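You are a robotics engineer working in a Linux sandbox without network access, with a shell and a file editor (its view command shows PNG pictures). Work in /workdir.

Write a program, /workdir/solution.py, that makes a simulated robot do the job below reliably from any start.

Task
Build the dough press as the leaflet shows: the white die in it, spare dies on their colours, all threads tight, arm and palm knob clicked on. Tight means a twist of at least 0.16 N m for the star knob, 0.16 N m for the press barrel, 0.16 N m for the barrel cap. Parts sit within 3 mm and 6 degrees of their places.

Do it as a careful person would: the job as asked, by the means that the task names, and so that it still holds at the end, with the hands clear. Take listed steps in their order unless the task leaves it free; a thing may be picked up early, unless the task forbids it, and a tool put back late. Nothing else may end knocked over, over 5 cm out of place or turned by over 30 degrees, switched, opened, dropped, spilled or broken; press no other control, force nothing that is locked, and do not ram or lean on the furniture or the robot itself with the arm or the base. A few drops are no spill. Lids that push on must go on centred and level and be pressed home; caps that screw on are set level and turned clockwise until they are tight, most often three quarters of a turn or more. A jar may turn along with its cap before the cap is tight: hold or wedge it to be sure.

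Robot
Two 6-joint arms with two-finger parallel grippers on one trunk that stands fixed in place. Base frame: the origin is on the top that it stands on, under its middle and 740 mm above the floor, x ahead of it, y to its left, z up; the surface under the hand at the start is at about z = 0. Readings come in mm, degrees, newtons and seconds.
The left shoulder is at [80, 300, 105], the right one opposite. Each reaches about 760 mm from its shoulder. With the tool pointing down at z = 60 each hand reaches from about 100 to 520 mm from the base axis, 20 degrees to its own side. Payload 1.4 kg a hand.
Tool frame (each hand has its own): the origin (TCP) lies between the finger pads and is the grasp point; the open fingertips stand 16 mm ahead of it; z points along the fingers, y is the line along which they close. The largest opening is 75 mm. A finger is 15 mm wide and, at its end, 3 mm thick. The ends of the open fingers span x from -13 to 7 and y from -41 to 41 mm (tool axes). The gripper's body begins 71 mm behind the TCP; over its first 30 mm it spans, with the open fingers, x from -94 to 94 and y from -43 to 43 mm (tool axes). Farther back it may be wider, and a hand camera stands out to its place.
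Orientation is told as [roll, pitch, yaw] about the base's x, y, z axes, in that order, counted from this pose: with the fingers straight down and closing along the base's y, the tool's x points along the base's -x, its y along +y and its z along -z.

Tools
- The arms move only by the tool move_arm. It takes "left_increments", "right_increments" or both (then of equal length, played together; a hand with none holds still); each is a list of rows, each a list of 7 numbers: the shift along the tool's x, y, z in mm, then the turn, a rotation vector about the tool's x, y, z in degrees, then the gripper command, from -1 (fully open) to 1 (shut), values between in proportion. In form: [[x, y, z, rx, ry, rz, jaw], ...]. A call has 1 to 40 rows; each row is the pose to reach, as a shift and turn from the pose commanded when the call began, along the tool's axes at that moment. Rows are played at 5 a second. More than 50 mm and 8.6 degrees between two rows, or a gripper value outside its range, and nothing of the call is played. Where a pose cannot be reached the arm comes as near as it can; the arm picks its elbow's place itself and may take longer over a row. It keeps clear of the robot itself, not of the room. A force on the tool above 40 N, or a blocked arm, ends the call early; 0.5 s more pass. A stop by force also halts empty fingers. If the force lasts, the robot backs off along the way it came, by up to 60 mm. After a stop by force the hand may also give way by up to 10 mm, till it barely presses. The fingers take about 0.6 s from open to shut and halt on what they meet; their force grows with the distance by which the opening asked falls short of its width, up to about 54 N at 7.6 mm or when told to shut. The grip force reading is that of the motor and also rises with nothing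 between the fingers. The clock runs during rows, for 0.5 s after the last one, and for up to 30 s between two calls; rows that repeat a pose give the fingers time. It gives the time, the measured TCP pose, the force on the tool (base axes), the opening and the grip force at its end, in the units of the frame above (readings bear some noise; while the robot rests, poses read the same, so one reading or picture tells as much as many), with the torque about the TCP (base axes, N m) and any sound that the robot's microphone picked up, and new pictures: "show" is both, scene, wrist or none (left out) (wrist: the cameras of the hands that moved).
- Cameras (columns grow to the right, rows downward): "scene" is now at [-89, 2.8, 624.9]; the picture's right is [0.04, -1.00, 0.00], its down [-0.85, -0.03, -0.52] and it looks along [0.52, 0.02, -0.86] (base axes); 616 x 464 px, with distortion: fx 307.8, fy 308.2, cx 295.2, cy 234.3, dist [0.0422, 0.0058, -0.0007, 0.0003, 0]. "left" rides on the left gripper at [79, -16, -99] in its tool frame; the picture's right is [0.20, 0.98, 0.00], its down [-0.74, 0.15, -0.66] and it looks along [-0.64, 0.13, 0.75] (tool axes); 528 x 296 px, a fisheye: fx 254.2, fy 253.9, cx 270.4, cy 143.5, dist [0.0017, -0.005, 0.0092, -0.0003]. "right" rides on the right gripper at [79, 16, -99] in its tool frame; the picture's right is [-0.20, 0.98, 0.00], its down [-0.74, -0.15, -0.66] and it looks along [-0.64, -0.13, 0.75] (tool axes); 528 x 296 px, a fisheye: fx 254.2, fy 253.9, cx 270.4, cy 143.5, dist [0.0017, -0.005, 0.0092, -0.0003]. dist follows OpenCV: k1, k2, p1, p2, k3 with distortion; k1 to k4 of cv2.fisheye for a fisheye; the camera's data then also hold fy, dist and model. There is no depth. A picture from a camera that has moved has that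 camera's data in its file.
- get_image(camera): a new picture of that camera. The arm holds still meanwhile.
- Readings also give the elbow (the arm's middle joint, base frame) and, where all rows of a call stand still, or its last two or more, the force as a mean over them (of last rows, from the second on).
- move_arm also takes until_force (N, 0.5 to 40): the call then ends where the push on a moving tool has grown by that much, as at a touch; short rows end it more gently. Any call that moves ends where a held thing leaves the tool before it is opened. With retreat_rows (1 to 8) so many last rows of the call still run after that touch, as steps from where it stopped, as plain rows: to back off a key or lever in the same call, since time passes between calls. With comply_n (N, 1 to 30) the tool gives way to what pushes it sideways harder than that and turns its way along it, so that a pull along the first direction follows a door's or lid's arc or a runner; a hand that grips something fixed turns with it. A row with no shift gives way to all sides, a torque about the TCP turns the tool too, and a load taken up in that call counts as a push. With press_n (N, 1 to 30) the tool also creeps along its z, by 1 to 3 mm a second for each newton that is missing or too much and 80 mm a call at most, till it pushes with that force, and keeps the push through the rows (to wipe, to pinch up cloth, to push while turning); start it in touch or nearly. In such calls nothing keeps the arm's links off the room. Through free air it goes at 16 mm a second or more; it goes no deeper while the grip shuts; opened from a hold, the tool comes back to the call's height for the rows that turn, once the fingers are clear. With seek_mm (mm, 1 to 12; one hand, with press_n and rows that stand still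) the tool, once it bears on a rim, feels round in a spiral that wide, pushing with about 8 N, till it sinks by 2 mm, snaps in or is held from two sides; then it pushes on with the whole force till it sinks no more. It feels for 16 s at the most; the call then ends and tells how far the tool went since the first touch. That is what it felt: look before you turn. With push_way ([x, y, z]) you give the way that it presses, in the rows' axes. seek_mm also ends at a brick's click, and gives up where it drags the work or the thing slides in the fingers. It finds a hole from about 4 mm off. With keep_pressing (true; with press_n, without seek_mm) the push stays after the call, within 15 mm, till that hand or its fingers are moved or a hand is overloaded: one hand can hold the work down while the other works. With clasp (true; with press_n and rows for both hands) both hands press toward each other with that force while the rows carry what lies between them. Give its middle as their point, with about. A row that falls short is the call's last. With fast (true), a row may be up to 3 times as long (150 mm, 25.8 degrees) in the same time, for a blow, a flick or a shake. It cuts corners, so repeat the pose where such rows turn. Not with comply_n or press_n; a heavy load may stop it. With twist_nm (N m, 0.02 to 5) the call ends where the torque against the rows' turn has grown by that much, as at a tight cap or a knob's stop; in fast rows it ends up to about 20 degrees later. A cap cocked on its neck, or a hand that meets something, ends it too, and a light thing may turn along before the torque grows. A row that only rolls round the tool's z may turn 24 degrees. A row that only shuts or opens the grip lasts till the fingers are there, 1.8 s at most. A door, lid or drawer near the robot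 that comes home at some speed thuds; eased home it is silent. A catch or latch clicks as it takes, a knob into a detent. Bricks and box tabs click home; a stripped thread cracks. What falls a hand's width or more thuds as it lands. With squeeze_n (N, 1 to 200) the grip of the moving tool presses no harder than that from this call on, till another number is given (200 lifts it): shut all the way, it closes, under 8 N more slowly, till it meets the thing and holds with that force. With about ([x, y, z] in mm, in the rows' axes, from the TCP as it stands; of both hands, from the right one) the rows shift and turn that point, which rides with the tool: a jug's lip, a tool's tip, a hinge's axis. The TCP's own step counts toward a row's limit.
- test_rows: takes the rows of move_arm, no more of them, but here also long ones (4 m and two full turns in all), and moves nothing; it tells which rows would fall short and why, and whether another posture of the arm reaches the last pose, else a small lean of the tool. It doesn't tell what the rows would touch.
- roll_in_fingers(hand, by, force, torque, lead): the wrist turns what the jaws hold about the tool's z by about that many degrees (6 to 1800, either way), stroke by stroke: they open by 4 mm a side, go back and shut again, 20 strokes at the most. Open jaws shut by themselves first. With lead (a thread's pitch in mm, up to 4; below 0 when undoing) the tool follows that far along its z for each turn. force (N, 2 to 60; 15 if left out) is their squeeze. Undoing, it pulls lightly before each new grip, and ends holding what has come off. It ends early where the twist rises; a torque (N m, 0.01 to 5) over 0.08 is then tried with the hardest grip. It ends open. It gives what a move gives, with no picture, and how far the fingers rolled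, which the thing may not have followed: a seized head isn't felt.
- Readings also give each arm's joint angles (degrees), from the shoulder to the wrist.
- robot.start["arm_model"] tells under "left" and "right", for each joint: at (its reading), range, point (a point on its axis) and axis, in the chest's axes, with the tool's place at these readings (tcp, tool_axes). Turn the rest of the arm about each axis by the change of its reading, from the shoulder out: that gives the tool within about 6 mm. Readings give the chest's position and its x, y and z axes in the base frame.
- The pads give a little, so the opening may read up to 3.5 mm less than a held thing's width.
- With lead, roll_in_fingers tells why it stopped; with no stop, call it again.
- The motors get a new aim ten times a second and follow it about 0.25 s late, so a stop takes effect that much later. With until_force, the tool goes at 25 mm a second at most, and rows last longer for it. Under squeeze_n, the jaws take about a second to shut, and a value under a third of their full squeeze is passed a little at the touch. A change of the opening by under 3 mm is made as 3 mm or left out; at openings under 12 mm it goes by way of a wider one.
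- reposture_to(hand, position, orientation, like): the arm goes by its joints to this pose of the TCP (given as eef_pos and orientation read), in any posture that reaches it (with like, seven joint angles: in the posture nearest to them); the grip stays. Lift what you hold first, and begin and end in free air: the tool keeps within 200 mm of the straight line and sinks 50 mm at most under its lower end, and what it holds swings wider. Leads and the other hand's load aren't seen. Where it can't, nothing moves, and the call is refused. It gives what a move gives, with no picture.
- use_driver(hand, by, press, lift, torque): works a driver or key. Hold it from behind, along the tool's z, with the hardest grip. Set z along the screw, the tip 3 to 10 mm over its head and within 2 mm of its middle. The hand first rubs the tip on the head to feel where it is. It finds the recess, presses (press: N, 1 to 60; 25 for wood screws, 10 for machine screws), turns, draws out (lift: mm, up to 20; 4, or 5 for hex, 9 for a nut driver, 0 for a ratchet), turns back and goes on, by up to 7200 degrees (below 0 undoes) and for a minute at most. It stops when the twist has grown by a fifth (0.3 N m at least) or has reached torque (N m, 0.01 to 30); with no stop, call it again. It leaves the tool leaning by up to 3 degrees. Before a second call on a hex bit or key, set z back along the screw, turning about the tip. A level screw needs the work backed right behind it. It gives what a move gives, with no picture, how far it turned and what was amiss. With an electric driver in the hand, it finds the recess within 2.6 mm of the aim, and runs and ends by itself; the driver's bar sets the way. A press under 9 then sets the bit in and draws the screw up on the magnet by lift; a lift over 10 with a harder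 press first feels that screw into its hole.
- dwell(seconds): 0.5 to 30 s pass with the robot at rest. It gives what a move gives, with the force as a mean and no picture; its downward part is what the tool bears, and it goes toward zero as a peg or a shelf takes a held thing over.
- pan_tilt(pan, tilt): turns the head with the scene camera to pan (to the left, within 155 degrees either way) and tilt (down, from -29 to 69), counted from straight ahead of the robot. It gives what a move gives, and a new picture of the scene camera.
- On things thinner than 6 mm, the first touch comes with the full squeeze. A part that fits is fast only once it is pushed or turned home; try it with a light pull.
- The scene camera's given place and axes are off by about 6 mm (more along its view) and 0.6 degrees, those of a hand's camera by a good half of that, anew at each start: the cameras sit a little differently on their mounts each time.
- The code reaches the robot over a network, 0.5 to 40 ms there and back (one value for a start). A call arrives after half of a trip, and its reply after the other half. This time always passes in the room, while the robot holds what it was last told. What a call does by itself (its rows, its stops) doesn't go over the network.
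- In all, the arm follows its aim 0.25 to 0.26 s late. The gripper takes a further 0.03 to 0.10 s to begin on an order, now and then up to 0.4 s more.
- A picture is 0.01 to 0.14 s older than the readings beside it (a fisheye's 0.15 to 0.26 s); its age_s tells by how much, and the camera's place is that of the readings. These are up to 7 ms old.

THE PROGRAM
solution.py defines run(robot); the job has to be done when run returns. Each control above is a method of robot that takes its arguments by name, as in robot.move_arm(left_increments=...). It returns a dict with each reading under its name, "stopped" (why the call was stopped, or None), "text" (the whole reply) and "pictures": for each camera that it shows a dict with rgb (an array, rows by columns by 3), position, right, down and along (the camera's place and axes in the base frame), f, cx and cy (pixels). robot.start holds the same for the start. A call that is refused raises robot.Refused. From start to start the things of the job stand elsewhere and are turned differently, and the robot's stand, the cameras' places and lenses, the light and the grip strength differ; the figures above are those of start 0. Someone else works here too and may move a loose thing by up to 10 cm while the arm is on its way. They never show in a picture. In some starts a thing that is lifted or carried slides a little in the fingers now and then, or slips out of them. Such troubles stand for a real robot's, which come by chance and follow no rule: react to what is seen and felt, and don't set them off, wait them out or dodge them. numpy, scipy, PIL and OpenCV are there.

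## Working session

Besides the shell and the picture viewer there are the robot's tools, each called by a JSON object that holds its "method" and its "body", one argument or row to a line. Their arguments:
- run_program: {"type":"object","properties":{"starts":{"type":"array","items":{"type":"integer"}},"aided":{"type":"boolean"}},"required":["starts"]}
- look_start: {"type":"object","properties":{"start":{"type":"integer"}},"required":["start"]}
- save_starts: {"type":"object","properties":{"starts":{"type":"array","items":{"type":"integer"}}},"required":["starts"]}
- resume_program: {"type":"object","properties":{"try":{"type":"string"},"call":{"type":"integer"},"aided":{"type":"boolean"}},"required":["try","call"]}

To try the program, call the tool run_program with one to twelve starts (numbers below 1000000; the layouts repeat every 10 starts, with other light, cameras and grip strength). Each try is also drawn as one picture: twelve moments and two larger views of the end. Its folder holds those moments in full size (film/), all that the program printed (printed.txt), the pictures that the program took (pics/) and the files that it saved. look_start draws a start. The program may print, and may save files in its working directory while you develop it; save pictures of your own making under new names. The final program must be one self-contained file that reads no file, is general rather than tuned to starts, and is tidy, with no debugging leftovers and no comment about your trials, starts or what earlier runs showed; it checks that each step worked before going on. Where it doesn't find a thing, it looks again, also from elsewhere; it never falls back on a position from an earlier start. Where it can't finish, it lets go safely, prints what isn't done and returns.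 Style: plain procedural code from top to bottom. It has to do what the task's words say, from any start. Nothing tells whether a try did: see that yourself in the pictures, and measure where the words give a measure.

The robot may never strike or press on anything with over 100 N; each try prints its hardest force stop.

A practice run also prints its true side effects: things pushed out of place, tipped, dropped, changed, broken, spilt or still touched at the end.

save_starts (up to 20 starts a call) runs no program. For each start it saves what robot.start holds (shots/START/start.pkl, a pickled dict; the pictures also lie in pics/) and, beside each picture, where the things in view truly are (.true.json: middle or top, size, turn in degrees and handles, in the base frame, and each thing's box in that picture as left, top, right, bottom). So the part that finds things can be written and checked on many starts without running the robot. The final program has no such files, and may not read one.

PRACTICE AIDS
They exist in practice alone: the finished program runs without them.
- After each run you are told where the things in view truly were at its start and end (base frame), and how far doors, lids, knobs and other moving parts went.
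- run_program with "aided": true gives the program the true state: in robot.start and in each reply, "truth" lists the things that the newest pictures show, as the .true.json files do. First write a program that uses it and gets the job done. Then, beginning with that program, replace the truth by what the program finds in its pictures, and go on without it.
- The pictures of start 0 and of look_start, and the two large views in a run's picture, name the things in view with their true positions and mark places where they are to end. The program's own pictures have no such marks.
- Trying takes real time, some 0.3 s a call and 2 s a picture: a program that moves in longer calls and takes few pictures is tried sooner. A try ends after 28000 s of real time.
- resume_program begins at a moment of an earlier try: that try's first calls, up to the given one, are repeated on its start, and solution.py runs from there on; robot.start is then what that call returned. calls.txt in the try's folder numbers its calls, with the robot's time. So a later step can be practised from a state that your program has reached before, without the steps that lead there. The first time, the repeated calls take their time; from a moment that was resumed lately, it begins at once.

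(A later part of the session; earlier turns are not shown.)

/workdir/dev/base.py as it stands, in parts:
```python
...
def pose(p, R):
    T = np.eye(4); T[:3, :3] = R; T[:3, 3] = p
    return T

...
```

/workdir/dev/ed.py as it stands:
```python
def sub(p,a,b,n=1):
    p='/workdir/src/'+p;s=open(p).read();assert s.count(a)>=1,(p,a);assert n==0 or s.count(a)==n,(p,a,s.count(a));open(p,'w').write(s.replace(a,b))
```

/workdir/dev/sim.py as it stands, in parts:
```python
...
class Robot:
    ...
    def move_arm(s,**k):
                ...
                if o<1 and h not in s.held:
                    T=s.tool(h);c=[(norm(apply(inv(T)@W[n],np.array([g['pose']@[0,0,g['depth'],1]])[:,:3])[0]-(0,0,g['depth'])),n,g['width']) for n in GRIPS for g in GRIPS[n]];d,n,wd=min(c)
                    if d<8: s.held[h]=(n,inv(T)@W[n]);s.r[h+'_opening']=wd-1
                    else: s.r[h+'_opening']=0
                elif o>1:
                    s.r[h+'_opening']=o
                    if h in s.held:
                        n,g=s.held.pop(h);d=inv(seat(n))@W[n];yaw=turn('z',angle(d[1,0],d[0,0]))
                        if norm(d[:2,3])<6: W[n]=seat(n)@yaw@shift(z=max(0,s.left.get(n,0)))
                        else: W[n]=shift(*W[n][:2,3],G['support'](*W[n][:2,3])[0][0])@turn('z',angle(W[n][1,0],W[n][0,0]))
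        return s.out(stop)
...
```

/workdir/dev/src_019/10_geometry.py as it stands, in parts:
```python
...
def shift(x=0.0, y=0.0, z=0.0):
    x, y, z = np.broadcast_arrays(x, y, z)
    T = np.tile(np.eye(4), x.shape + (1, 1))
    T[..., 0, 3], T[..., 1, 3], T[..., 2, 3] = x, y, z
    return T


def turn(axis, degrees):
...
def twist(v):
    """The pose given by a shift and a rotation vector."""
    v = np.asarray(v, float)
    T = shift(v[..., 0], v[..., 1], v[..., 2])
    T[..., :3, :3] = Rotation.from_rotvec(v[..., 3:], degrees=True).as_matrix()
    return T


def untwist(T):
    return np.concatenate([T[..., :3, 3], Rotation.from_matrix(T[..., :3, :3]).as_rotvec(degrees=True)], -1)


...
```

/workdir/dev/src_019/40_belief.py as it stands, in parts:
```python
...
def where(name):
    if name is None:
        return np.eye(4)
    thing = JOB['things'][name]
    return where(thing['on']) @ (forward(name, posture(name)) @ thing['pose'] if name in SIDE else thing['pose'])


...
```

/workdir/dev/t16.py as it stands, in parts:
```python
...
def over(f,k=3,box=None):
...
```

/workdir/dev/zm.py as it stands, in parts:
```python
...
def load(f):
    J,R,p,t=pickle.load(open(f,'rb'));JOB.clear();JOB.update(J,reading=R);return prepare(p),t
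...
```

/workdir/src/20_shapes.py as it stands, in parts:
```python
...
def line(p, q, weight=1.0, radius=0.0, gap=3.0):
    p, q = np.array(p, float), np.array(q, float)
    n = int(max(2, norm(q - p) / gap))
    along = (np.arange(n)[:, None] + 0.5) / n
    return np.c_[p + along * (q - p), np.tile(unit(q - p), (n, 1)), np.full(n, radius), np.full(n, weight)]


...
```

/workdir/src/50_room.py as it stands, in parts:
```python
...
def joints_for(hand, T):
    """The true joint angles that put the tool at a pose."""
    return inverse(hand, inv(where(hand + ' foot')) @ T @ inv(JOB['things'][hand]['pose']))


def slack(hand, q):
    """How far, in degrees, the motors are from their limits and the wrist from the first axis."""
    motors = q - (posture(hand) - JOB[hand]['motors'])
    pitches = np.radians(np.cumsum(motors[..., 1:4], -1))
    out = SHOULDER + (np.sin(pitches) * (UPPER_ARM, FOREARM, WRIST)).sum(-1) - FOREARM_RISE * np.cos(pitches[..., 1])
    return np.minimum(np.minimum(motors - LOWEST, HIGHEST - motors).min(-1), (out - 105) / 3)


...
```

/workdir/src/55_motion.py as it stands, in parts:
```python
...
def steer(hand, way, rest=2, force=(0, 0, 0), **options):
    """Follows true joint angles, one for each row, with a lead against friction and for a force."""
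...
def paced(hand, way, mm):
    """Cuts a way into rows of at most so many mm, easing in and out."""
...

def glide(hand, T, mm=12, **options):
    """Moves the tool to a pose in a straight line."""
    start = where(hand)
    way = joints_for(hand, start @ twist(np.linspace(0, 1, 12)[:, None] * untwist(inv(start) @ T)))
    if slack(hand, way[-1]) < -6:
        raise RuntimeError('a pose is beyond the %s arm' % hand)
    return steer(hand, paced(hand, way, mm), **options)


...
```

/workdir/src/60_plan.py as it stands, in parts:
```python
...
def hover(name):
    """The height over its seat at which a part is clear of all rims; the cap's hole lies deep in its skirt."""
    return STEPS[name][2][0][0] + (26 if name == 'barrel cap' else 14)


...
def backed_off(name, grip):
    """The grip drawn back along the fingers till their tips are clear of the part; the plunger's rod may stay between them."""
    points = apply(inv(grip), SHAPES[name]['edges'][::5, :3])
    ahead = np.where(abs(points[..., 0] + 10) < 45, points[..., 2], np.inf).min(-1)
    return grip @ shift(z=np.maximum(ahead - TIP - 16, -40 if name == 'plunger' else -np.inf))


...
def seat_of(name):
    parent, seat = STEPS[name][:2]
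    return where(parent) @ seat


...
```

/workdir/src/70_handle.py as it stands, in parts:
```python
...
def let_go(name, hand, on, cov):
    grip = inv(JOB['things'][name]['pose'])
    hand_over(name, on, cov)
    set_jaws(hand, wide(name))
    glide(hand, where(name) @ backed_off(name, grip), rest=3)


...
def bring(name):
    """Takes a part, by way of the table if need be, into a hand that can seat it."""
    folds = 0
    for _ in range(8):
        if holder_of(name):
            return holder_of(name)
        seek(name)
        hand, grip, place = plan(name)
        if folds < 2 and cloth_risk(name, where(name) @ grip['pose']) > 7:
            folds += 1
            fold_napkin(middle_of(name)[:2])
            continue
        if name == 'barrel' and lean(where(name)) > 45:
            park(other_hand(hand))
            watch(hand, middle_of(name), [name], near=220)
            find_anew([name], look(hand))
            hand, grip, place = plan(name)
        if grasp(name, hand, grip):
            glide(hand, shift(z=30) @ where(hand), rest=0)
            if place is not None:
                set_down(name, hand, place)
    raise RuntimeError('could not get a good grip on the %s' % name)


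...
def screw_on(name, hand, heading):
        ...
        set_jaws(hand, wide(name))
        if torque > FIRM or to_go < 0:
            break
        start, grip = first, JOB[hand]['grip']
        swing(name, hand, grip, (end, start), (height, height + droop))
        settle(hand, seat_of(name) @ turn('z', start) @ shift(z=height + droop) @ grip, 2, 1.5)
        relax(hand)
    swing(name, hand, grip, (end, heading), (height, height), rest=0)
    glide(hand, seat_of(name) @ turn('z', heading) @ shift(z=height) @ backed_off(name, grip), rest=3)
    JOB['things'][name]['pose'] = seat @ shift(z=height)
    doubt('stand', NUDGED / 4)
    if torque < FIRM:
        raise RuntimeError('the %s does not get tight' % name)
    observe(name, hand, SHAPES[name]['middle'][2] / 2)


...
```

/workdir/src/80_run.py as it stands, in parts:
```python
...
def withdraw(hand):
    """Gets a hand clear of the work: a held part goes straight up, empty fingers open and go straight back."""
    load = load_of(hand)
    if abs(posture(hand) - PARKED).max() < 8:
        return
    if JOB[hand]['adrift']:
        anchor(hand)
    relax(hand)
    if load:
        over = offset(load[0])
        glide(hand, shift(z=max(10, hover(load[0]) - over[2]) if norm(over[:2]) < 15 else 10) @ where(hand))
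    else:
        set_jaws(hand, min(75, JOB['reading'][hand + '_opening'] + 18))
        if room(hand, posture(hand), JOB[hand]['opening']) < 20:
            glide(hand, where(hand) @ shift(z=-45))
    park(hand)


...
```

```bash
cd /workdir/dev; python3 - <<'EOF'
from ed import sub
sub('55_motion.py','''def glide(hand, T, mm=12, **options):
    """Moves the tool to a pose in a straight line."""
    start = where(hand)
    way = joints_for(hand, start @ twist(np.linspace(0, 1, 12)[:, None] * untwist(inv(start) @ T)))
    if slack(hand, way[-1]) < -6:
        raise RuntimeError('a pose is beyond the %s arm' % hand)
    return steer(hand, paced(hand, way, mm), **options)
''','''def line_to(hand, T):
    """The joint angles along the straight line from the tool to a pose."""
    start = where(hand)
    return joints_for(hand, start @ twist(np.linspace(0, 1, 12)[:, None] * untwist(inv(start) @ T)))


def glide(hand, T, mm=12, **options):
    way = line_to(hand, T)
    if slack(hand, way[-1]) < -6:
        raise RuntimeError('a pose is beyond the %s arm' % hand)
    return steer(hand, paced(hand, way, mm), **options)


def draw_back(hand, T, rest):
    """Moves the tool straight towards a pose, as far as the joints allow."""
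    way = line_to(hand, T)
    steer(hand, paced(hand, way[:max(2, np.cumprod(slack(hand, way) > -5).sum())], 12), rest)
''')
sub('70_handle.py',"    glide(hand, where(name) @ backed_off(name, grip), rest=3)\n","    draw_back(hand, where(name) @ backed_off(name, grip), 3)\n")
sub('70_handle.py',"    glide(hand, seat_of(name) @ turn('z', heading) @ shift(z=height) @ backed_off(name, grip), rest=3)\n","    draw_back(hand, seat_of(name) @ turn('z', heading) @ shift(z=height) @ backed_off(name, grip), 3)\n")
sub('70_handle.py',"            glide(hand, shift(z=30) @ where(hand), rest=0)\n","            draw_back(hand, shift(z=30) @ where(hand), 0)\n")
sub('80_run.py',"        glide(hand, shift(z=max(10, hover(load[0]) - over[2]) if norm(over[:2]) < 15 else 10) @ where(hand))\n","        draw_back(hand, shift(z=max(10, hover(load[0]) - over[2]) if norm(over[:2]) < 15 else 10) @ where(hand), 2)\n")
sub('80_run.py',"            glide(hand, where(hand) @ shift(z=-45))\n","            draw_back(hand, where(hand) @ shift(z=-45), 2)\n")
EOF
sed -i 's/if norm(d\[:2,3\])<6: W/if norm(d[:2,3])<9: W/' sim.py
export OMP_NUM_THREADS=1; python3 build.py f1.py; cat /tmp/a.txt | tail -3;  (timeout 500 python3 sim.py 4 > /tmp/a.txt 2>&1 &); time timeout 500 python3 sim.py 3 > /tmp/b.txt 2>&1; sleep 15; tail -n 8 /tmp/a.txt /tmp/b.txt
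```

```text
1975 lines
the dough press is built
[542] real 80 s, sim 792 s, cpu 80 s
{}
==> /tmp/a.txt <==
the dough press is built
[573] real 82 s, sim 807 s, cpu 82 s
{}

==> /tmp/b.txt <==
the dough press is built
[572] real 81 s, sim 826 s, cpu 80 s
{}
real	1m21.906s
user	1m19.460s
sys	0m0.566s
```

{"method": "run_program", "body": {
  "starts": [220,221,223,224],
  "aided": true
}}

```text
start 220: the program ran to its end; ended at 438 s after 240 calls; force stops 0; side effects: none; picture: runs/022_start220/film.png
truly, at the start (base frame, mm): dough press stand middle [238.0, 96.0, 60.0], turned -88.0 degrees; green press die middle [331.0, 491.0, 14.0], turned -66.0 degrees; white press die middle [462.0, 448.0, 6.0], turned -173.0 degrees; red press die middle [363.0, 167.0, 6.0], turned -2.0 degrees; blue press die middle [377.0, 312.0, 14.0], turned 180.0 degrees; yellow press die middle [260.0, 379.0, 14.0], turned -180.0 degrees; steel drip cup middle [180.0, 439.0, 25.0], turned -180.0 degrees; cleaning pin middle [183.0, 297.0, 39.0], turned -180.0 degrees; press plunger middle [151.0, -258.0, 66.0], turned -74.0 degrees; press arm middle [333.0, -152.0, 18.0], turned -86.0 degrees; star knob middle [426.0, -310.0, 10.0], turned 154.0 degrees; press barrel middle [245.0, -115.0, 51.0], turned -176.0 degrees; barrel cap middle [194.0, -407.0, 8.0], turned 175.0 degrees; palm knob middle [170.0, -137.0, 25.0], turned -160.0 degrees; die board middle [260.0, 379.0, 15.0], turned -90.0 degrees; dough press leaflet middle [530.0, 125.0, 133.0], turned -90.0 degrees
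truly, at the end (base frame, mm): dough press stand middle [238.0, 96.0, 60.0], turned -88.0 degrees; green press die middle [197.0, 62.0, 18.0], turned -155.0 degrees; white press die middle [462.0, 448.0, 6.0], turned -173.0 degrees; red press die middle [192.0, 194.0, 18.0], turned -70.0 degrees; blue press die middle [199.0, -4.0, 18.0], turned 131.0 degrees; yellow press die middle [195.0, 128.0, 18.0], turned 62.0 degrees; steel drip cup middle [180.0, 439.0, 25.0], turned -180.0 degrees; cleaning pin middle [263.0, 302.0, 15.0], turned 103.0 degrees; press plunger middle [151.0, -258.0, 66.0], turned -74.0 degrees; press arm middle [333.0, -152.0, 18.0], turned -86.0 degrees; star knob middle [426.0, -310.0, 10.0], turned 154.0 degrees; press barrel middle [245.0, -115.0, 51.0], turned -176.0 degrees; barrel cap middle [194.0, -407.0, 8.0], turned 175.0 degrees; palm knob middle [170.0, -137.0, 25.0], turned -160.0 degrees
[141] TROUBLE ('cleaning pin',) the stand is not where it was
[163] TROUBLE ('cleaning pin',) the stand is not where it was
[206] TROUBLE ('cleaning pin',) the cleaning pin is not to be found
[222] TROUBLE ('cleaning pin',) missed the cleaning pin
[232] TROUBLE ('cleaning pin',) the left arm stopped: a pose was out of reach
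not done: cleaning pin, drip cup, press arm, star knob, white die, barrel, plunger, barrel cap, palm knob
[240] real 718 s, sim 436 s, cpu 128 s

start 221: the program ran to its end; ended at 1309 s after 703 calls; force stops 0; side effects: none; picture: runs/022_start221/film.png
truly, at the start (base frame, mm): dough press stand middle [233.0, 76.0, 60.0], turned -90.0 degrees; green press die middle [274.0, 502.0, 14.0], turned 163.0 degrees; white press die middle [361.0, 187.0, 6.0], turned -29.0 degrees; red press die middle [349.0, 378.0, 14.0], turned 107.0 degrees; blue press die middle [508.0, 375.0, 7.0], turned -45.0 degrees; yellow press die middle [260.0, 379.0, 14.0], turned -180.0 degrees; steel drip cup middle [417.0, 588.0, 17.0], turned 47.0 degrees; cleaning pin middle [183.0, 297.0, 39.0], turned -180.0 degrees; press plunger middle [368.0, -33.0, 58.0], turned -30.0 degrees; press arm middle [283.0, -128.0, 18.0], turned -13.0 degrees; star knob middle [1.0, -123.0, 10.0], turned 173.0 degrees; press barrel middle [398.0, -435.0, 29.0], turned -47.0 degrees; barrel cap middle [159.0, -403.0, 8.0], turned -2.0 degrees; palm knob middle [92.0, -57.0, 17.0], turned -101.0 degrees; die board middle [260.0, 379.0, 15.0], turned -90.0 degrees; press parts board middle [260.0, -206.0, 4.0], turned -90.0 degrees
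truly, at the end (base frame, mm): dough press stand middle [233.0, 76.0, 60.0], turned -91.0 degrees; green press die middle [192.0, 44.0, 18.0], turned -14.0 degrees; red press die middle [193.0, 176.0, 18.0], turned -43.0 degrees; blue press die middle [190.0, -23.0, 18.0], turned 47.0 degrees; yellow press die middle [192.0, 110.0, 18.0], turned 59.0 degrees; steel drip cup middle [270.0, 47.0, 29.0], turned -114.0 degrees; cleaning pin middle [278.0, -36.0, 48.0], turned 90.0 degrees; press plunger middle [270.0, 46.0, 180.0], turned -21.0 degrees; press arm middle [270.0, 83.0, 105.0], turned -90.0 degrees; star knob middle [270.0, 136.0, 117.0], turned -81.0 degrees; press barrel middle [270.0, 46.0, 150.0], turned -111.0 degrees; barrel cap middle [270.0, 46.0, 188.0], turned 148.0 degrees; palm knob middle [270.0, 46.0, 240.0], turned -172.0 degrees
[508] TROUBLE ('barrel cap',) the right arm stopped: a pose was out of reach
[520] TROUBLE ('barrel cap',) the right arm stopped: a pose was out of reach
[663] TROUBLE ('palm knob',) the right arm stopped: a pose was out of reach
the dough press is built
[703] real 2167 s, sim 1309 s, cpu 168 s

start 223: the program ran to its end; ended at 1132 s after 569 calls; force stops 0; side effects: none; picture: runs/022_start223/film.png
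truly, at the start (base frame, mm): dough press stand middle [283.0, 92.0, 60.0], turned -88.0 degrees; green press die middle [593.0, 360.0, 7.0], turned -98.0 degrees; white press die middle [513.0, 376.0, 6.0], turned -136.0 degrees; red press die middle [412.0, 139.0, 6.0], turned -67.0 degrees; blue press die middle [325.0, 604.0, 6.0], turned 25.0 degrees; yellow press die middle [310.0, 379.0, 14.0], turned -180.0 degrees; steel drip cup middle [309.0, 470.0, 25.0], turned 27.0 degrees; cleaning pin middle [233.0, 297.0, 39.0], turned -180.0 degrees; press plunger middle [222.0, -165.0, 66.0], turned -56.0 degrees; press arm middle [337.0, -149.0, 18.0], turned -67.0 degrees; star knob middle [198.0, -239.0, 18.0], turned -86.0 degrees; press barrel middle [286.0, -414.0, 29.0], turned 22.0 degrees; barrel cap middle [544.0, -305.0, 8.0], turned -142.0 degrees; palm knob middle [497.0, -195.0, 17.0], turned 1.0 degrees; die board middle [310.0, 379.0, 15.0], turned -90.0 degrees; press parts board middle [310.0, -206.0, 4.0], turned -90.0 degrees
truly, at the end (base frame, mm): dough press stand middle [281.0, 93.0, 60.0], turned -89.0 degrees; green press die middle [238.0, 60.0, 18.0], turned -144.0 degrees; red press die middle [236.0, 191.0, 18.0], turned -126.0 degrees; blue press die middle [241.0, -7.0, 18.0], turned -4.0 degrees; yellow press die middle [238.0, 125.0, 18.0], turned 61.0 degrees; steel drip cup middle [317.0, 64.0, 29.0], turned -71.0 degrees; cleaning pin middle [329.0, -18.0, 48.0], turned 112.0 degrees; press plunger middle [177.0, -220.0, 19.0], turned 82.0 degrees; press arm middle [317.0, 101.0, 105.0], turned -89.0 degrees; star knob middle [316.0, 154.0, 117.0], turned 92.0 degrees; press barrel middle [318.0, 64.0, 150.0], turned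 -114.0 degrees; barrel cap middle [544.0, -305.0, 8.0], turned -142.0 degrees; palm knob middle [497.0, -195.0, 17.0], turned 1.0 degrees
[499] TROUBLE ('plunger',) the plunger slipped out of the fingers
[523] TROUBLE ('plunger',) the plunger is not to be found
[537] TROUBLE ('plunger',) the plunger is not to be found
[551] TROUBLE ('plunger',) the plunger is not to be found
[565] TROUBLE ('plunger',) the plunger is not to be found
not done: plunger, barrel cap, palm knob
[569] real 1843 s, sim 1130 s, cpu 207 s

start 224: the program ran to its end; ended at 1220 s after 691 calls; force stops 0; side effects: none; picture: runs/022_start224/film.png
truly, at the start (base frame, mm): dough press stand middle [285.0, 93.0, 60.0], turned -94.0 degrees; green press die middle [521.0, 532.0, 6.0], turned 6.0 degrees; white press die middle [422.0, 181.0, 6.0], turned 116.0 degrees; red press die middle [453.0, 400.0, 10.0], turned 170.0 degrees; blue press die middle [306.0, 479.0, 14.0], turned -99.0 degrees; yellow press die middle [310.0, 379.0, 14.0], turned -180.0 degrees; steel drip cup middle [230.0, 439.0, 25.0], turned -180.0 degrees; cleaning pin middle [233.0, 297.0, 39.0], turned -180.0 degrees; press plunger middle [155.0, -258.0, 58.0], turned -173.0 degrees; press arm middle [480.0, -382.0, 10.0], turned -179.0 degrees; star knob middle [263.0, -404.0, 10.0], turned -126.0 degrees; press barrel middle [391.0, -122.0, 37.0], turned 73.0 degrees; barrel cap middle [203.0, -162.0, 16.0], turned 148.0 degrees; palm knob middle [500.0, -193.0, 17.0], turned -153.0 degrees; die board middle [310.0, 379.0, 15.0], turned -90.0 degrees; press parts board middle [319.0, -202.0, 4.0], turned -90.0 degrees
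truly, at the end (base frame, mm): dough press stand middle [285.0, 93.0, 60.0], turned -94.0 degrees; green press die middle [241.0, 62.0, 18.0], turned -75.0 degrees; red press die middle [249.0, 195.0, 18.0], turned -121.0 degrees; blue press die middle [236.0, -2.0, 18.0], turned 157.0 degrees; yellow press die middle [245.0, 128.0, 18.0], turned 57.0 degrees; steel drip cup middle [319.0, 61.0, 29.0], turned 67.0 degrees; cleaning pin middle [322.0, -21.0, 48.0], turned 97.0 degrees; press plunger middle [319.0, 61.0, 180.0], turned -94.0 degrees; press arm middle [321.0, 97.0, 105.0], turned -94.0 degrees; star knob middle [325.0, 150.0, 117.0], turned -23.0 degrees; press barrel middle [319.0, 61.0, 150.0], turned 50.0 degrees; barrel cap middle [319.0, 61.0, 188.0], turned 176.0 degrees; palm knob middle [319.0, 61.0, 240.0], turned -117.0 degrees
[391] TROUBLE ('white die',) the white die is not in its place
the dough press is built
[691] real 2045 s, sim 1220 s, cpu 179 s
```

```bash
cd /workdir/runs/022_start220; n=$(grep -n ">> fit_part cleaning" log.txt | head -1 | cut -d: -f1); sed -n "$n,\$p" log.txt | cut -c1-190 | head -120
```

```text
[119 187s] >> fit_part cleaning pin
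[119 187s] SNAP cleaning pin
[119 187s] >> plan cleaning pin
[119 187s] << plan cleaning pin ('left', 10, 13, None)
[119 187s] >> grasp cleaning pin left .
[120 193s]    move r 12 {'fast': True} [ 347.7 -294.5  512.3] e [  1. -36.  95.  15.  89.   5.] F [-0.3, 1.6, -3.1] [-0.1, 0.11, 0.06] op 75.0 
[121 197s]    move l 15 {'fast': True} [173.6 290.1 104. ] e [  3. -37. 133.  74.  98.  33.] F [1.4, -3.0, 3.1] [0.04, -0.04, 0.1] op 75.0 
[122 197s] spot cleaning pin left  True m 0.83 n 51 s 1.8 d [ 3.4  2.7 -1.2  0.6 -1.4 -0. ] err [-0.1 -1.2 -1.5] tilt 2/0
[123 198s]    move l 4 {'fast': False} [175.4 292.5  89.9] e [  2. -38. 137.  71.  98.  33.] F [2.3, -2.5, 3.8] [-0.07, 0.09, 0.05] op 33.3 
[124 200s]    move l 6 {'fast': False} [181.  295.8  62.7] e [  1. -36. 142.  63.  98.  31.] F [-0.8, -3.1, 3.4] [0.07, 0.1, 0.08] op 33.3 
[125 201s]    move l 3 {'fast': False} [182.2 294.3  60.9] e [  1. -37. 143.  63.  98.  31.] F [2.6, -2.5, 3.2] [0.06, 0.08, 0.04] op 33.3 
[126 202s]    move l 1 {'fast': False, 'squeeze_n': 200} [181.8 294.4  60.7] e [  0. -37. 143.  62.  98.  31.] F [2.7, -1.7, 3.0] [0.07, 0.06, 0.07] op 11.6 
[126 202s] << grasp cleaning pin left . True
[127 204s]    move l 5 {'fast': False} [182.8 293.8  89.3] e [  1. -36. 136.  69.  98.  31.] F [-2.2, 0.1, -3.9] [0.09, -0.08, 0.03] op 11.6 
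[127 204s] >> line_up cleaning pin left
[128 209s]    move l 15 {'fast': True} [284.1 -17.5 106.8] e [55. 25. 76. 67. 90. -2.] F [-4.7, 7.3, -4.3] [-0.06, -0.1, 0.06] op 11.6 
[128 209s] >> watch right . . left camera
[129 212s]    move r 14 {'fast': True} [ 268.5 -191.4   75.6] e [ -1.  -8. 132.  59.  34. -90.] F [-0.4, 3.2, 2.0] [-0.1, 0.02, -0.03] op 75.0 
[129 212s] << watch right . . left camera True
[130 212s] spot stand left  True m 0.75 n 86 s 0.3 d [ 0.1  0.5 -0.   0.  -0.   0.1] err [-2.4 -1.7  0.4] tilt 0/0
[130 212s] spot cleaning pin left  True m 0.79 n 22 s 0.1 d [-0.3 -0.2 -0.2 -0.2  0.5 -0. ] err [-1.5 -3.7 -3.2] tilt 0/2
[131 212s] spot stand right False m 0.36 n 253 s 1.3 d [-0. -0.  0. -0. -0.  0.] err [-2.4 -1.7  0.4] tilt 0/0
[131 212s] spot cleaning pin right True m 0.84 n 32 s 0.5 d [-0.5 -0.7  1.2  0.2 -0.2  0. ] err [-1.9 -3.3 -2.5] tilt 0/2
[131 212s]   == STUDY cleaning pin [-0.1  2.6 36.2] tilt [-0.2 -0. ] sd [0.69, 0.54, 0.76] cleaning pin c=[288.0, -13.0, 87.0] yaw 92.0 tilt 2 (call 131)
[131 212s] << line_up cleaning pin left 0.0
[131 212s] >> feel_in cleaning pin left 0.0 20.5 2.5
[132 215s]    move l 7 {'fast': False} [282.1 -16.6  94.8] e [55. 25. 79. 64. 91. -2.] F [4.4, -4.0, 3.0] [0.03, 0.12, -0.05] op 11.6 
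[132 215s]       want [-0.   0.  23.5] got [-0.7 -0.9 23. ] tilt [0.4 0.1] f 0 lead [ 0.4 -0.9  0.9 -0.8  0.5  0.8]
[133 215s] spot stand left  True m 0.76 n 86 s 0.1 d [-0.2  0.1 -0.1 -0.   0.  -0. ] err [-2.4 -1.7  0.4] tilt 0/0
[133 215s] spot cleaning pin left  True m 0.77 n 22 s 0.0 d [ 0.1  0.1 -0.1  0.1 -0.1 -0. ] err [-1.4 -3.2 -1.6] tilt 0/2
[134 215s] spot stand right False m 0.37 n 239 s 3.3 d [ 0. -0.  0. -0.  0.  0.] err [-2.4 -1.7  0.4] tilt 0/0
[134 215s] spot cleaning pin right True m 0.78 n 24 s 0.3 d [ 0.1 -0.1 -0.3  0.1 -0.  -0. ] err [-1.4 -3.2 -1.7] tilt 0/2
[134 215s]   == STUDY cleaning pin [-0.4 -0.8 22.9] tilt [ 0.3 -0.1] sd [0.57, 0.46, 0.71] cleaning pin c=[284.0, -13.0, 73.0] yaw 91.0 tilt 2 (call 134)
[135 217s]    move l 2 {'fast': False} [283.8 -15.2  94.3] e [55. 25. 79. 64. 91. -2.] F [2.4, -4.2, 1.4] [0.08, -0.03, -0.06] op 11.6 
[135 217s]       want [ 0.   0.  22.5] got [ 0.1 -1.  22.8] tilt [ 0.2 -0.1] f 0 lead [-0.2 -0.8  0.9 -0.9 -0.6  0.7]
[136 218s]    move l 2 {'fast': False} [282.3 -16.2  94. ] e [55. 25. 79. 64. 90. -2.] F [3.7, -5.7, 2.4] [0.13, -0.01, 0.05] op 11.6 
[136 218s]       want [ 0.   0.  22.5] got [ 0.6 -1.9 22.6] tilt [-0.   0.2] f 0 lead [-0.3 -0.8  0.9 -1.  -0.5 -0.5]
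[137 220s]    move l 9 {'fast': False} [282.1 -16.4  89.8] e [55. 25. 80. 63. 90. -2.] F [2.5, -5.1, 8.7] [0.08, 0.08, 0.07] op 11.6 
[137 220s]       want [ 0.  0. 16.] got [ 0.6 -1.9 19.1] tilt [-0.1  0.1] f [ 0.   0.  -0.3] lead [-0.5  0.7  1.4 -1.6  0.6 -0.7]
[138 220s] spot stand left  True m 0.78 n 86 s 0.2 d [ 0.1 -0.2 -0.1 -0.  -0.   0. ] err [-2.5 -1.7  0.4] tilt 0/0
[138 220s] spot cleaning pin left  True m 0.80 n 22 s 0.0 d [-0.   0.  -0.  -0.   0.1 -0. ] err [-2.3 -3.1 -1.5] tilt 0/2
[139 220s] spot stand right False m 0.32 n 229 s 2.9 d [-0. -0.  0.  0. -0.  0.] err [-2.5 -1.7  0.4] tilt 0/0
[139 220s] spot cleaning pin right True m 0.78 n 24 s 0.1 d [ 0.   0.1 -0.1 -0.   0.  -0. ] err [-2.2 -3.2 -1.6] tilt 0/2
[139 220s]   == STUDY cleaning pin [ 0.6 -1.7 19.1] tilt [0.  0.1] sd [0.5, 0.42, 0.66] cleaning pin c=[284.0, -14.0, 69.0] yaw 92.0 tilt 2 (call 139)
[140 222s]    move l 6 {'fast': False} [282.4 -16.2  90.4] e [55. 25. 81. 63. 90. -2.] F [0.6, -5.7, 10.4] [0.09, 0.13, 0.09] op 11.6 
[140 222s]       want [ 0.   0.  17.1] got [ 0.7 -1.3 18.9] tilt [-0.3 -0. ] f [ 0.7  0.3 -1. ] lead [-0.8  1.2  1.4 -1.8  1.5 -0.9]
[141 222s] spot stand right False m 0.32 n 230 s 1.1 d [ 0.  0.  0. -0.  0. -0.] err [-2.4 -1.7  0.4] tilt 0/0
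[141 222s] spot cleaning pin right True m 0.80 n 24 s 0.3 d [ 0.   0.3  0.2  0.1 -0.1 -0. ] err [-1.7 -3.1 -1.6] tilt 0/2
[141 222s] TROUBLE ('cleaning pin',) the stand is not where it was
[141 222s] >> withdraw right
[142 224s]    move r 1 {'fast': False} [ 268.3 -191.4   74.9] e [ -1.  -8. 132.  59.  34. -90.] F [-2.2, 3.3, 0.5] [-0.04, -0.04, -0.05] op 75.0 
[143 224s]    move r 1 {'fast': False, 'squeeze_n': 200} [ 268.5 -191.5   75.1] e [ -1.  -8. 132.  59.  34. -90.] F [-2.0, 2.7, -0.9] [-0.06, -0.01, 0.0] op 75.0 
[144 227s]    move r 11 {'fast': True} [ 341.9 -291.1  515.3] e [  1. -37.  95.  14.  89.   4.] F [-0.5, -1.4, -2.8] [-0.08, 0.1, 0.01] op 75.0 
[144 227s] << withdraw right 
[144 227s] >> withdraw left
[145 228s]    move l 1 {'fast': False} [281.8 -16.9  91. ] e [55. 25. 81. 63. 90. -2.] F [0.0, 0.2, 1.1] [-0.02, 0.01, 0.0] op 11.6 
[146 229s]    move l 5 {'fast': False} [283.4 -16.3 105.7] e [55. 25. 77. 66. 90. -2.] F [-1.5, 2.2, -3.1] [-0.09, -0.03, 0.02] op 11.6 
[147 233s]    move l 15 {'fast': True} [345.5 298.7 516.2] e [  1. -36.  95.  15.  92.   2.] F [0.1, -2.6, 4.7] [0.06, 0.14, -0.09] op 11.6 
[147 233s] << withdraw left 
[147 233s] >> withdraw right
[147 233s] << withdraw right 
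[147 233s] >> withdraw left
[147 233s] << withdraw left 
[147 233s] >> survey
[148 234s]    pan_ r 0 {'pan': 25.0, 'tilt': 58.0} [ 341.4 -293.2  516.8] e [  1. -37.  95.  14.  90.   5.] F [0.1, -0.8, -3.5] [-0.15, 0.11, 0.0] op 75.0 
[148 234s] spot stand scene True m 0.79 n 502 s 1.1 d [ 0.1 -0.   0.1  0.   0.   0. ] err [-2.3 -1.7  0.4] tilt 0/0
[148 234s] SCAN scene camera {'white die': None}
[149 238s]    pan_ r 0 {'pan': -22.0, 'tilt': 60.0} [ 341.3 -293.4  517.2] e [  1. -37.  95.  14.  90.   5.] F [-0.3, -0.9, -2.4] [-0.08, 0.08, 0.06] op 75.0 
[149 238s] spot stand scene True m 0.81 n 506 s 2.0 d [-0.3  0.   0.2  0.   0.   0. ] err [-1.9 -1.6  0.4] tilt 0/0
[149 238s] SCAN scene camera {'white die': None}
[150 242s]    pan_ r 0 {'pan': 11.972472702024177, 'tilt': 57.0} [ 341.3 -293.4  517.7] e [  1. -37.  95.  14.  90.   5.] F [-0.2, -1.0, -2.7] [-0.07, 0.1, -0.01] op 75.0 
[150 242s] spot stand scene True m 0.79 n 505 s 0.2 d [-0.  0. -0.  0.  0.  0.] err [-1.9 -1.6  0.4] tilt 0/0
[150 242s] SCAN scene camera {'white die': None}
[150 242s] << survey 
[150 242s] >> fit_part cleaning pin
[150 242s] SNAP cleaning pin
[150 242s] >> line_up cleaning pin left
[151 248s]    move l 18 {'fast': True} [283.3 -19.1 105.7] e [55. 25. 77. 66. 94. 18.] F [-4.3, 7.4, -4.4] [-0.09, 0.02, -0.05] op 11.6 
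[151 248s] >> watch right . . left camera
[152 253s]    move r 14 {'fast': True} [ 252.9 -172.   112.8] e [ 22. -45. 145.  41.  59. -81.] F [2.5, -1.0, 3.8] [-0.01, -0.04, -0.1] op 75.0 
[152 253s] << watch right . . left camera True
[153 253s] spot stand left  True m 0.79 n 119 s 0.8 d [ 1.4  0.2 -0.9  0.1 -0.2 -0.1] err [-1.9 -1.6  0.4] tilt 0/0
[153 253s] spot cleaning pin left  True m 0.80 n 22 s 0.1 d [-0.  -0.  -0.1  0.   0.2 -0. ] err [-0.6 -2.9 -1.9] tilt 1/1
[154 253s] spot stand right False m 0.47 n 287 s 0.7 d [0. 0. 0. 0. 0. 0.] err [-1.9 -1.6  0.4] tilt 0/0
[154 253s] spot cleaning pin right True m 0.73 n 22 s 0.4 d [-1.  -0.2  1.4  0.1  0.1  0.1] err [-0.8 -2.9 -1.7] tilt 1/1
[154 253s]   == STUDY cleaning pin [ 2.8  1.3 36. ] tilt [-0.5 -0.5] sd [0.52, 0.54, 0.81] cleaning pin c=[286.0, -16.0, 86.0] yaw 112.0 tilt 1 (call 154)
[154 253s] << line_up cleaning pin left 20.0
[154 253s] >> feel_in cleaning pin left 20.0 20.5 2.5
[155 255s]    move l 7 {'fast': False} [285.6 -15.7  96.1] e [54. 25. 79. 64. 94. 17.] F [-0.3, -0.9, 2.6] [0.1, -0.01, 0.07] op 11.6 
[155 255s]       want [-0.  -0.  23.5] got [ 0.5  0.5 24.8] tilt [-0.  -0.2] f 0 lead [-0.3  0.9  1.  -0.7 -0.7 -0.8]
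[156 255s] spot stand left  True m 0.80 n 122 s 0.8 d [-0.5  0.1 -0.2 -0.   0.   0. ] err [-1.9 -1.6  0.4] tilt 0/0
[156 255s] spot cleaning pin left  True m 0.83 n 22 s 0.1 d [ 0.   0.  -0.1 -0.   0.1 -0. ] err [-0.6 -2.4 -1.8] tilt 0/2
[157 255s] spot stand right False m 0.46 n 257 s 2.1 d [0. 0. 0. 0. 0. 0.] err [-1.9 -1.6  0.4] tilt 0/0
[157 255s] spot cleaning pin right True m 0.70 n 24 s 0.6 d [-0.2 -0.4 -0.4 -0.1  0.   0. ] err [-0.7 -2.4 -1.9] tilt 0/2
[157 255s]   == STUDY cleaning pin [ 1.   0.3 24.8] tilt [ 0.1 -0.1] sd [0.47, 0.47, 0.72] cleaning pin c=[285.0, -15.0, 75.0] yaw 112.0 tilt 2 (call 157)
[158 257s]    move l 2 {'fast': False} [283.9 -15.6  95.1] e [54. 25. 80. 64. 94. 17.] F [1.5, -4.3, 1.5] [0.12, 0.01, 0.09] op 11.6 
[158 257s]       want [-0.  -0.  22.5] got [ 0.2 -0.6 22.8] tilt [0.2 0.3] f 0 lead [-0.4 -0.9  1.5 -1.2 -0.5 -0.4]
[159 259s]    move l 9 {'fast': False} [283.1 -14.6  91. ] e [54. 24. 82. 62. 94. 17.] F [3.3, -6.1, 5.8] [0.07, 0.11, -0.06] op 11.6 
[159 259s]       want [ 0. -0. 16.] got [-1.2 -0.9 19.4] tilt [-0.2 -0. ] f [ 0.   0.  -0.3] lead [-0.4 -0.3  1.4 -1.5  0.6  0.4]
[160 259s] spot stand left  True m 0.79 n 120 s 0.8 d [-0.5  0.1  0.1  0.   0.1  0. ] err [-1.9 -1.6  0.4] tilt 0/0
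[160 259s] spot cleaning pin left  True m 0.79 n 22 s 0.1 d [ 0.1 -0.  -0.1 -0.1  0.   0. ] err [-1.  -2.5 -1.4] tilt 0/1
[161 259s] spot stand right False m 0.43 n 237 s 1.3 d [ 0.  0.  0. -0. -0. -0.] err [-1.9 -1.6  0.4] tilt 0/0
[161 259s] spot cleaning pin right True m 0.62 n 23 s 0.1 d [-0.2 -0.2  0.   0.  -0.   0. ] err [-1.1 -2.5 -1.4] tilt 0/1
[161 259s]   == STUDY cleaning pin [-0.7 -1.1 19.3] tilt [-0.3  0.1] sd [0.45, 0.44, 0.67] cleaning pin c=[284.0, -13.0, 69.0] yaw 111.0 tilt 1 (call 161)
[162 262s]    move l 6 {'fast': False} [286.2 -16.9  88.8] e [54. 25. 82. 62. 94. 17.] F [-5.0, 6.7, -1.9] [-0.03, -0.03, -0.01] op 11.6 
[162 262s]       want [-0.   0.  17.3] got [ 1.9  2.8 17.7] tilt [-0.5 -0.6] f [ 0.7 -0.4 -1. ] lead [-0.4  1.1 -1.  -1.7  0.8  0.4]
[163 262s] spot stand right False m 0.46 n 241 s 2.6 d [ 0. -0.  0.  0.  0.  0.] err [-1.9 -1.5  0.4] tilt 0/0
[163 262s] spot cleaning pin right True m 0.73 n 22 s 0.8 d [-0.3 -0.4 -0.2  0.1 -0.   0. ] err [-0.8 -2.8 -2. ] tilt 1/1
[163 262s] TROUBLE ('cleaning pin',) the stand is not where it was
[163 262s] >> withdraw right
[164 263s]    move r 1 {'fast': False} [ 253.2 -173.4  110.8] e [ 22. -45. 145.  41.  59. -81.] F [2.3, -2.8, 1.0] [-0.02, 0.02, 0.06] op 75.0 
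[165 264s]    move r 1 {'fast': False, 'squeeze_n': 200} [ 252.9 -173.2  110.7] e [ 22. -45. 145.  41.  59. -81.] F [2.5, -2.4, 1.2] [-0.06, 0.01, 0.05] op 75.0 
[166 268s]    move r 11 {'fast': True} [ 354.8 -297.4  511.7] e [  1. -35.  95.  14.  89.   2.] F [-0.9, 0.7, -4.1] [-0.11, 0.14, 0.0] op 75.0 
[166 268s] << withdraw right 
[166 268s] >> withdraw left
[167 269s]    move l 1 {'fast': False} [285.9 -17.1  89.6] e [54. 25. 81. 62. 94. 17.] F [-2.0, 1.1, -0.6] [-0.01, -0.04, 0.02] op 11.6 
[168 270s]    move l 5 {'fast': False} [286.3 -16.1 104.8] e [54. 24. 78. 65. 94. 17.] F [-2.5, 2.3, -4.0] [-0.07, -0.07, 0.03] op 11.6 
[169 274s]    move l 15 {'fast': True} [347.3 299.4 515.7] e [  0. -36.  95.  15.  92.   2.] F [0.1, -2.4, 4.3] [-0.1, 0.14, 0.04] op 11.6 
[169 274s] << withdraw left 
[169 274s] >> withdraw right
```

View /workdir/runs/022_start220/film.png

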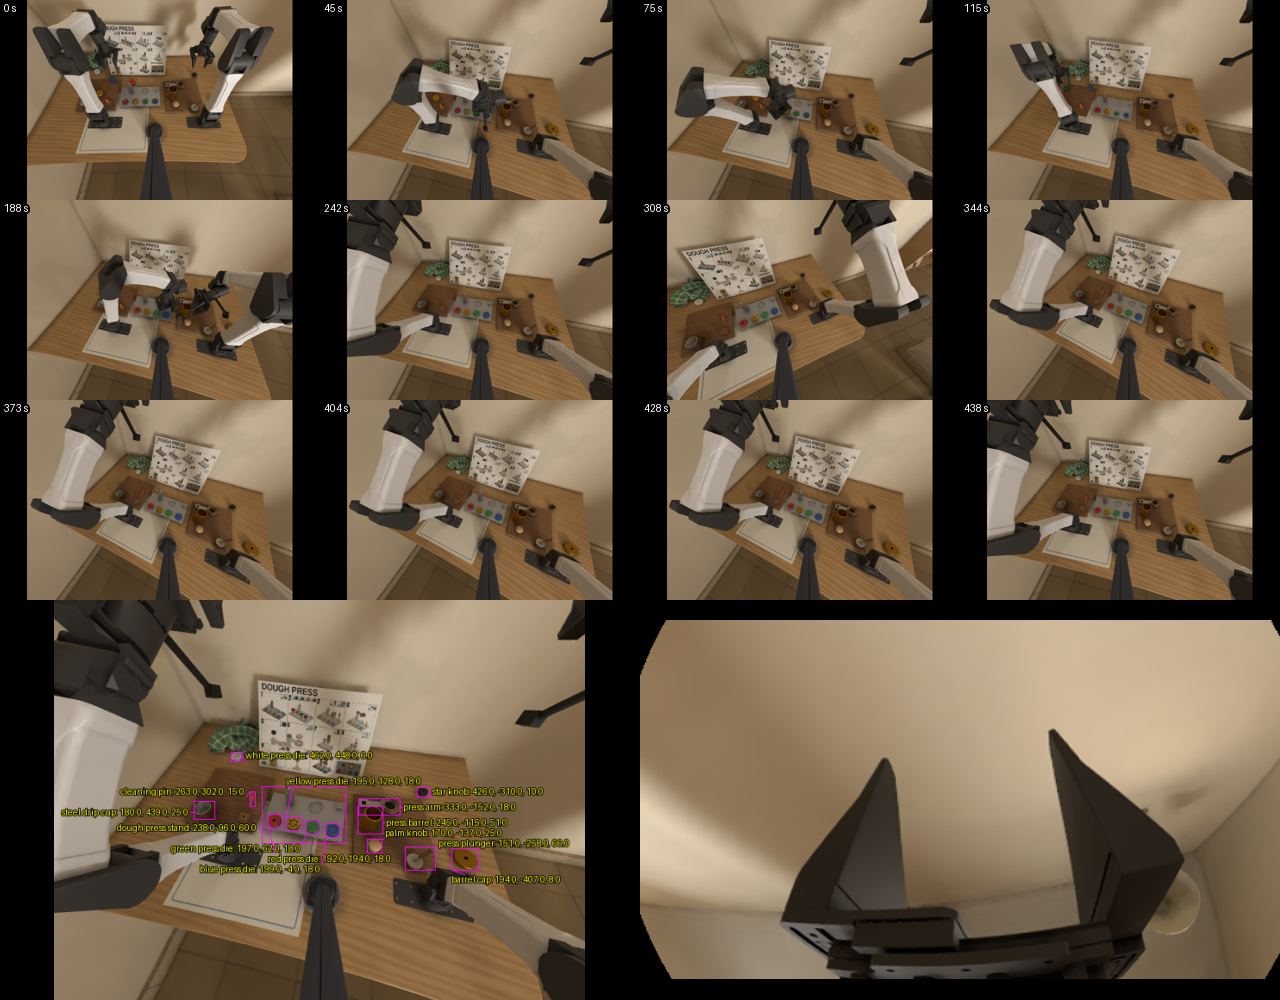

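```bash
cd /workdir/runs/022_start220; python3 -c "
import cv2,numpy as np
a=[cv2.imread('v%03d.jpg'%n) for n in (139,161)]
cv2.imwrite('/tmp/c.png',np.vstack(a))"; grep -h "spot stand" ../022_*/log.txt | awk '{print $5, $8}' | python3 -c "
import sys,collections,numpy as np
d=collections.defaultdict(list)
for l in sys.stdin:
    w=l.split()
    try: d[w[0]].append(float(w[1]))
    except: pass
for k,v in d.items(): print(k,len(v),np.percentile(v,[0,2,5,10,25,50,90]))"; for s in 220 221 223 224; do echo $s; grep -h "spot stand" ../022_start$s/log.txt | grep False | cut -c1-60 | head -20| tr '\n' ';'; done
```

```text
scene 131 [0.71  0.75  0.76  0.77  0.795 0.83  0.86 ]
right 176 [0.32  0.4   0.5   0.66  0.69  0.735 0.805]
left 205 [0.62  0.67  0.682 0.7   0.72  0.75  0.81 ]
220
[108 178s] spot stand right False m 0.47 n 187 s 0.5 d [ 0. ;[131 212s] spot stand right False m 0.36 n 253 s 1.3 d [-0. ;[134 215s] spot stand right False m 0.37 n 239 s 3.3 d [ 0. ;[139 220s] spot stand right False m 0.32 n 229 s 2.9 d [-0. ;[141 222s] spot stand right False m 0.32 n 230 s 1.1 d [ 0. ;[154 253s] spot stand right False m 0.47 n 287 s 0.7 d [0. 0;[157 255s] spot stand right False m 0.46 n 257 s 2.1 d [0. 0;[161 259s] spot stand right False m 0.43 n 237 s 1.3 d [ 0. ;[163 262s] spot stand right False m 0.46 n 241 s 2.6 d [ 0. ;221
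223
224
```

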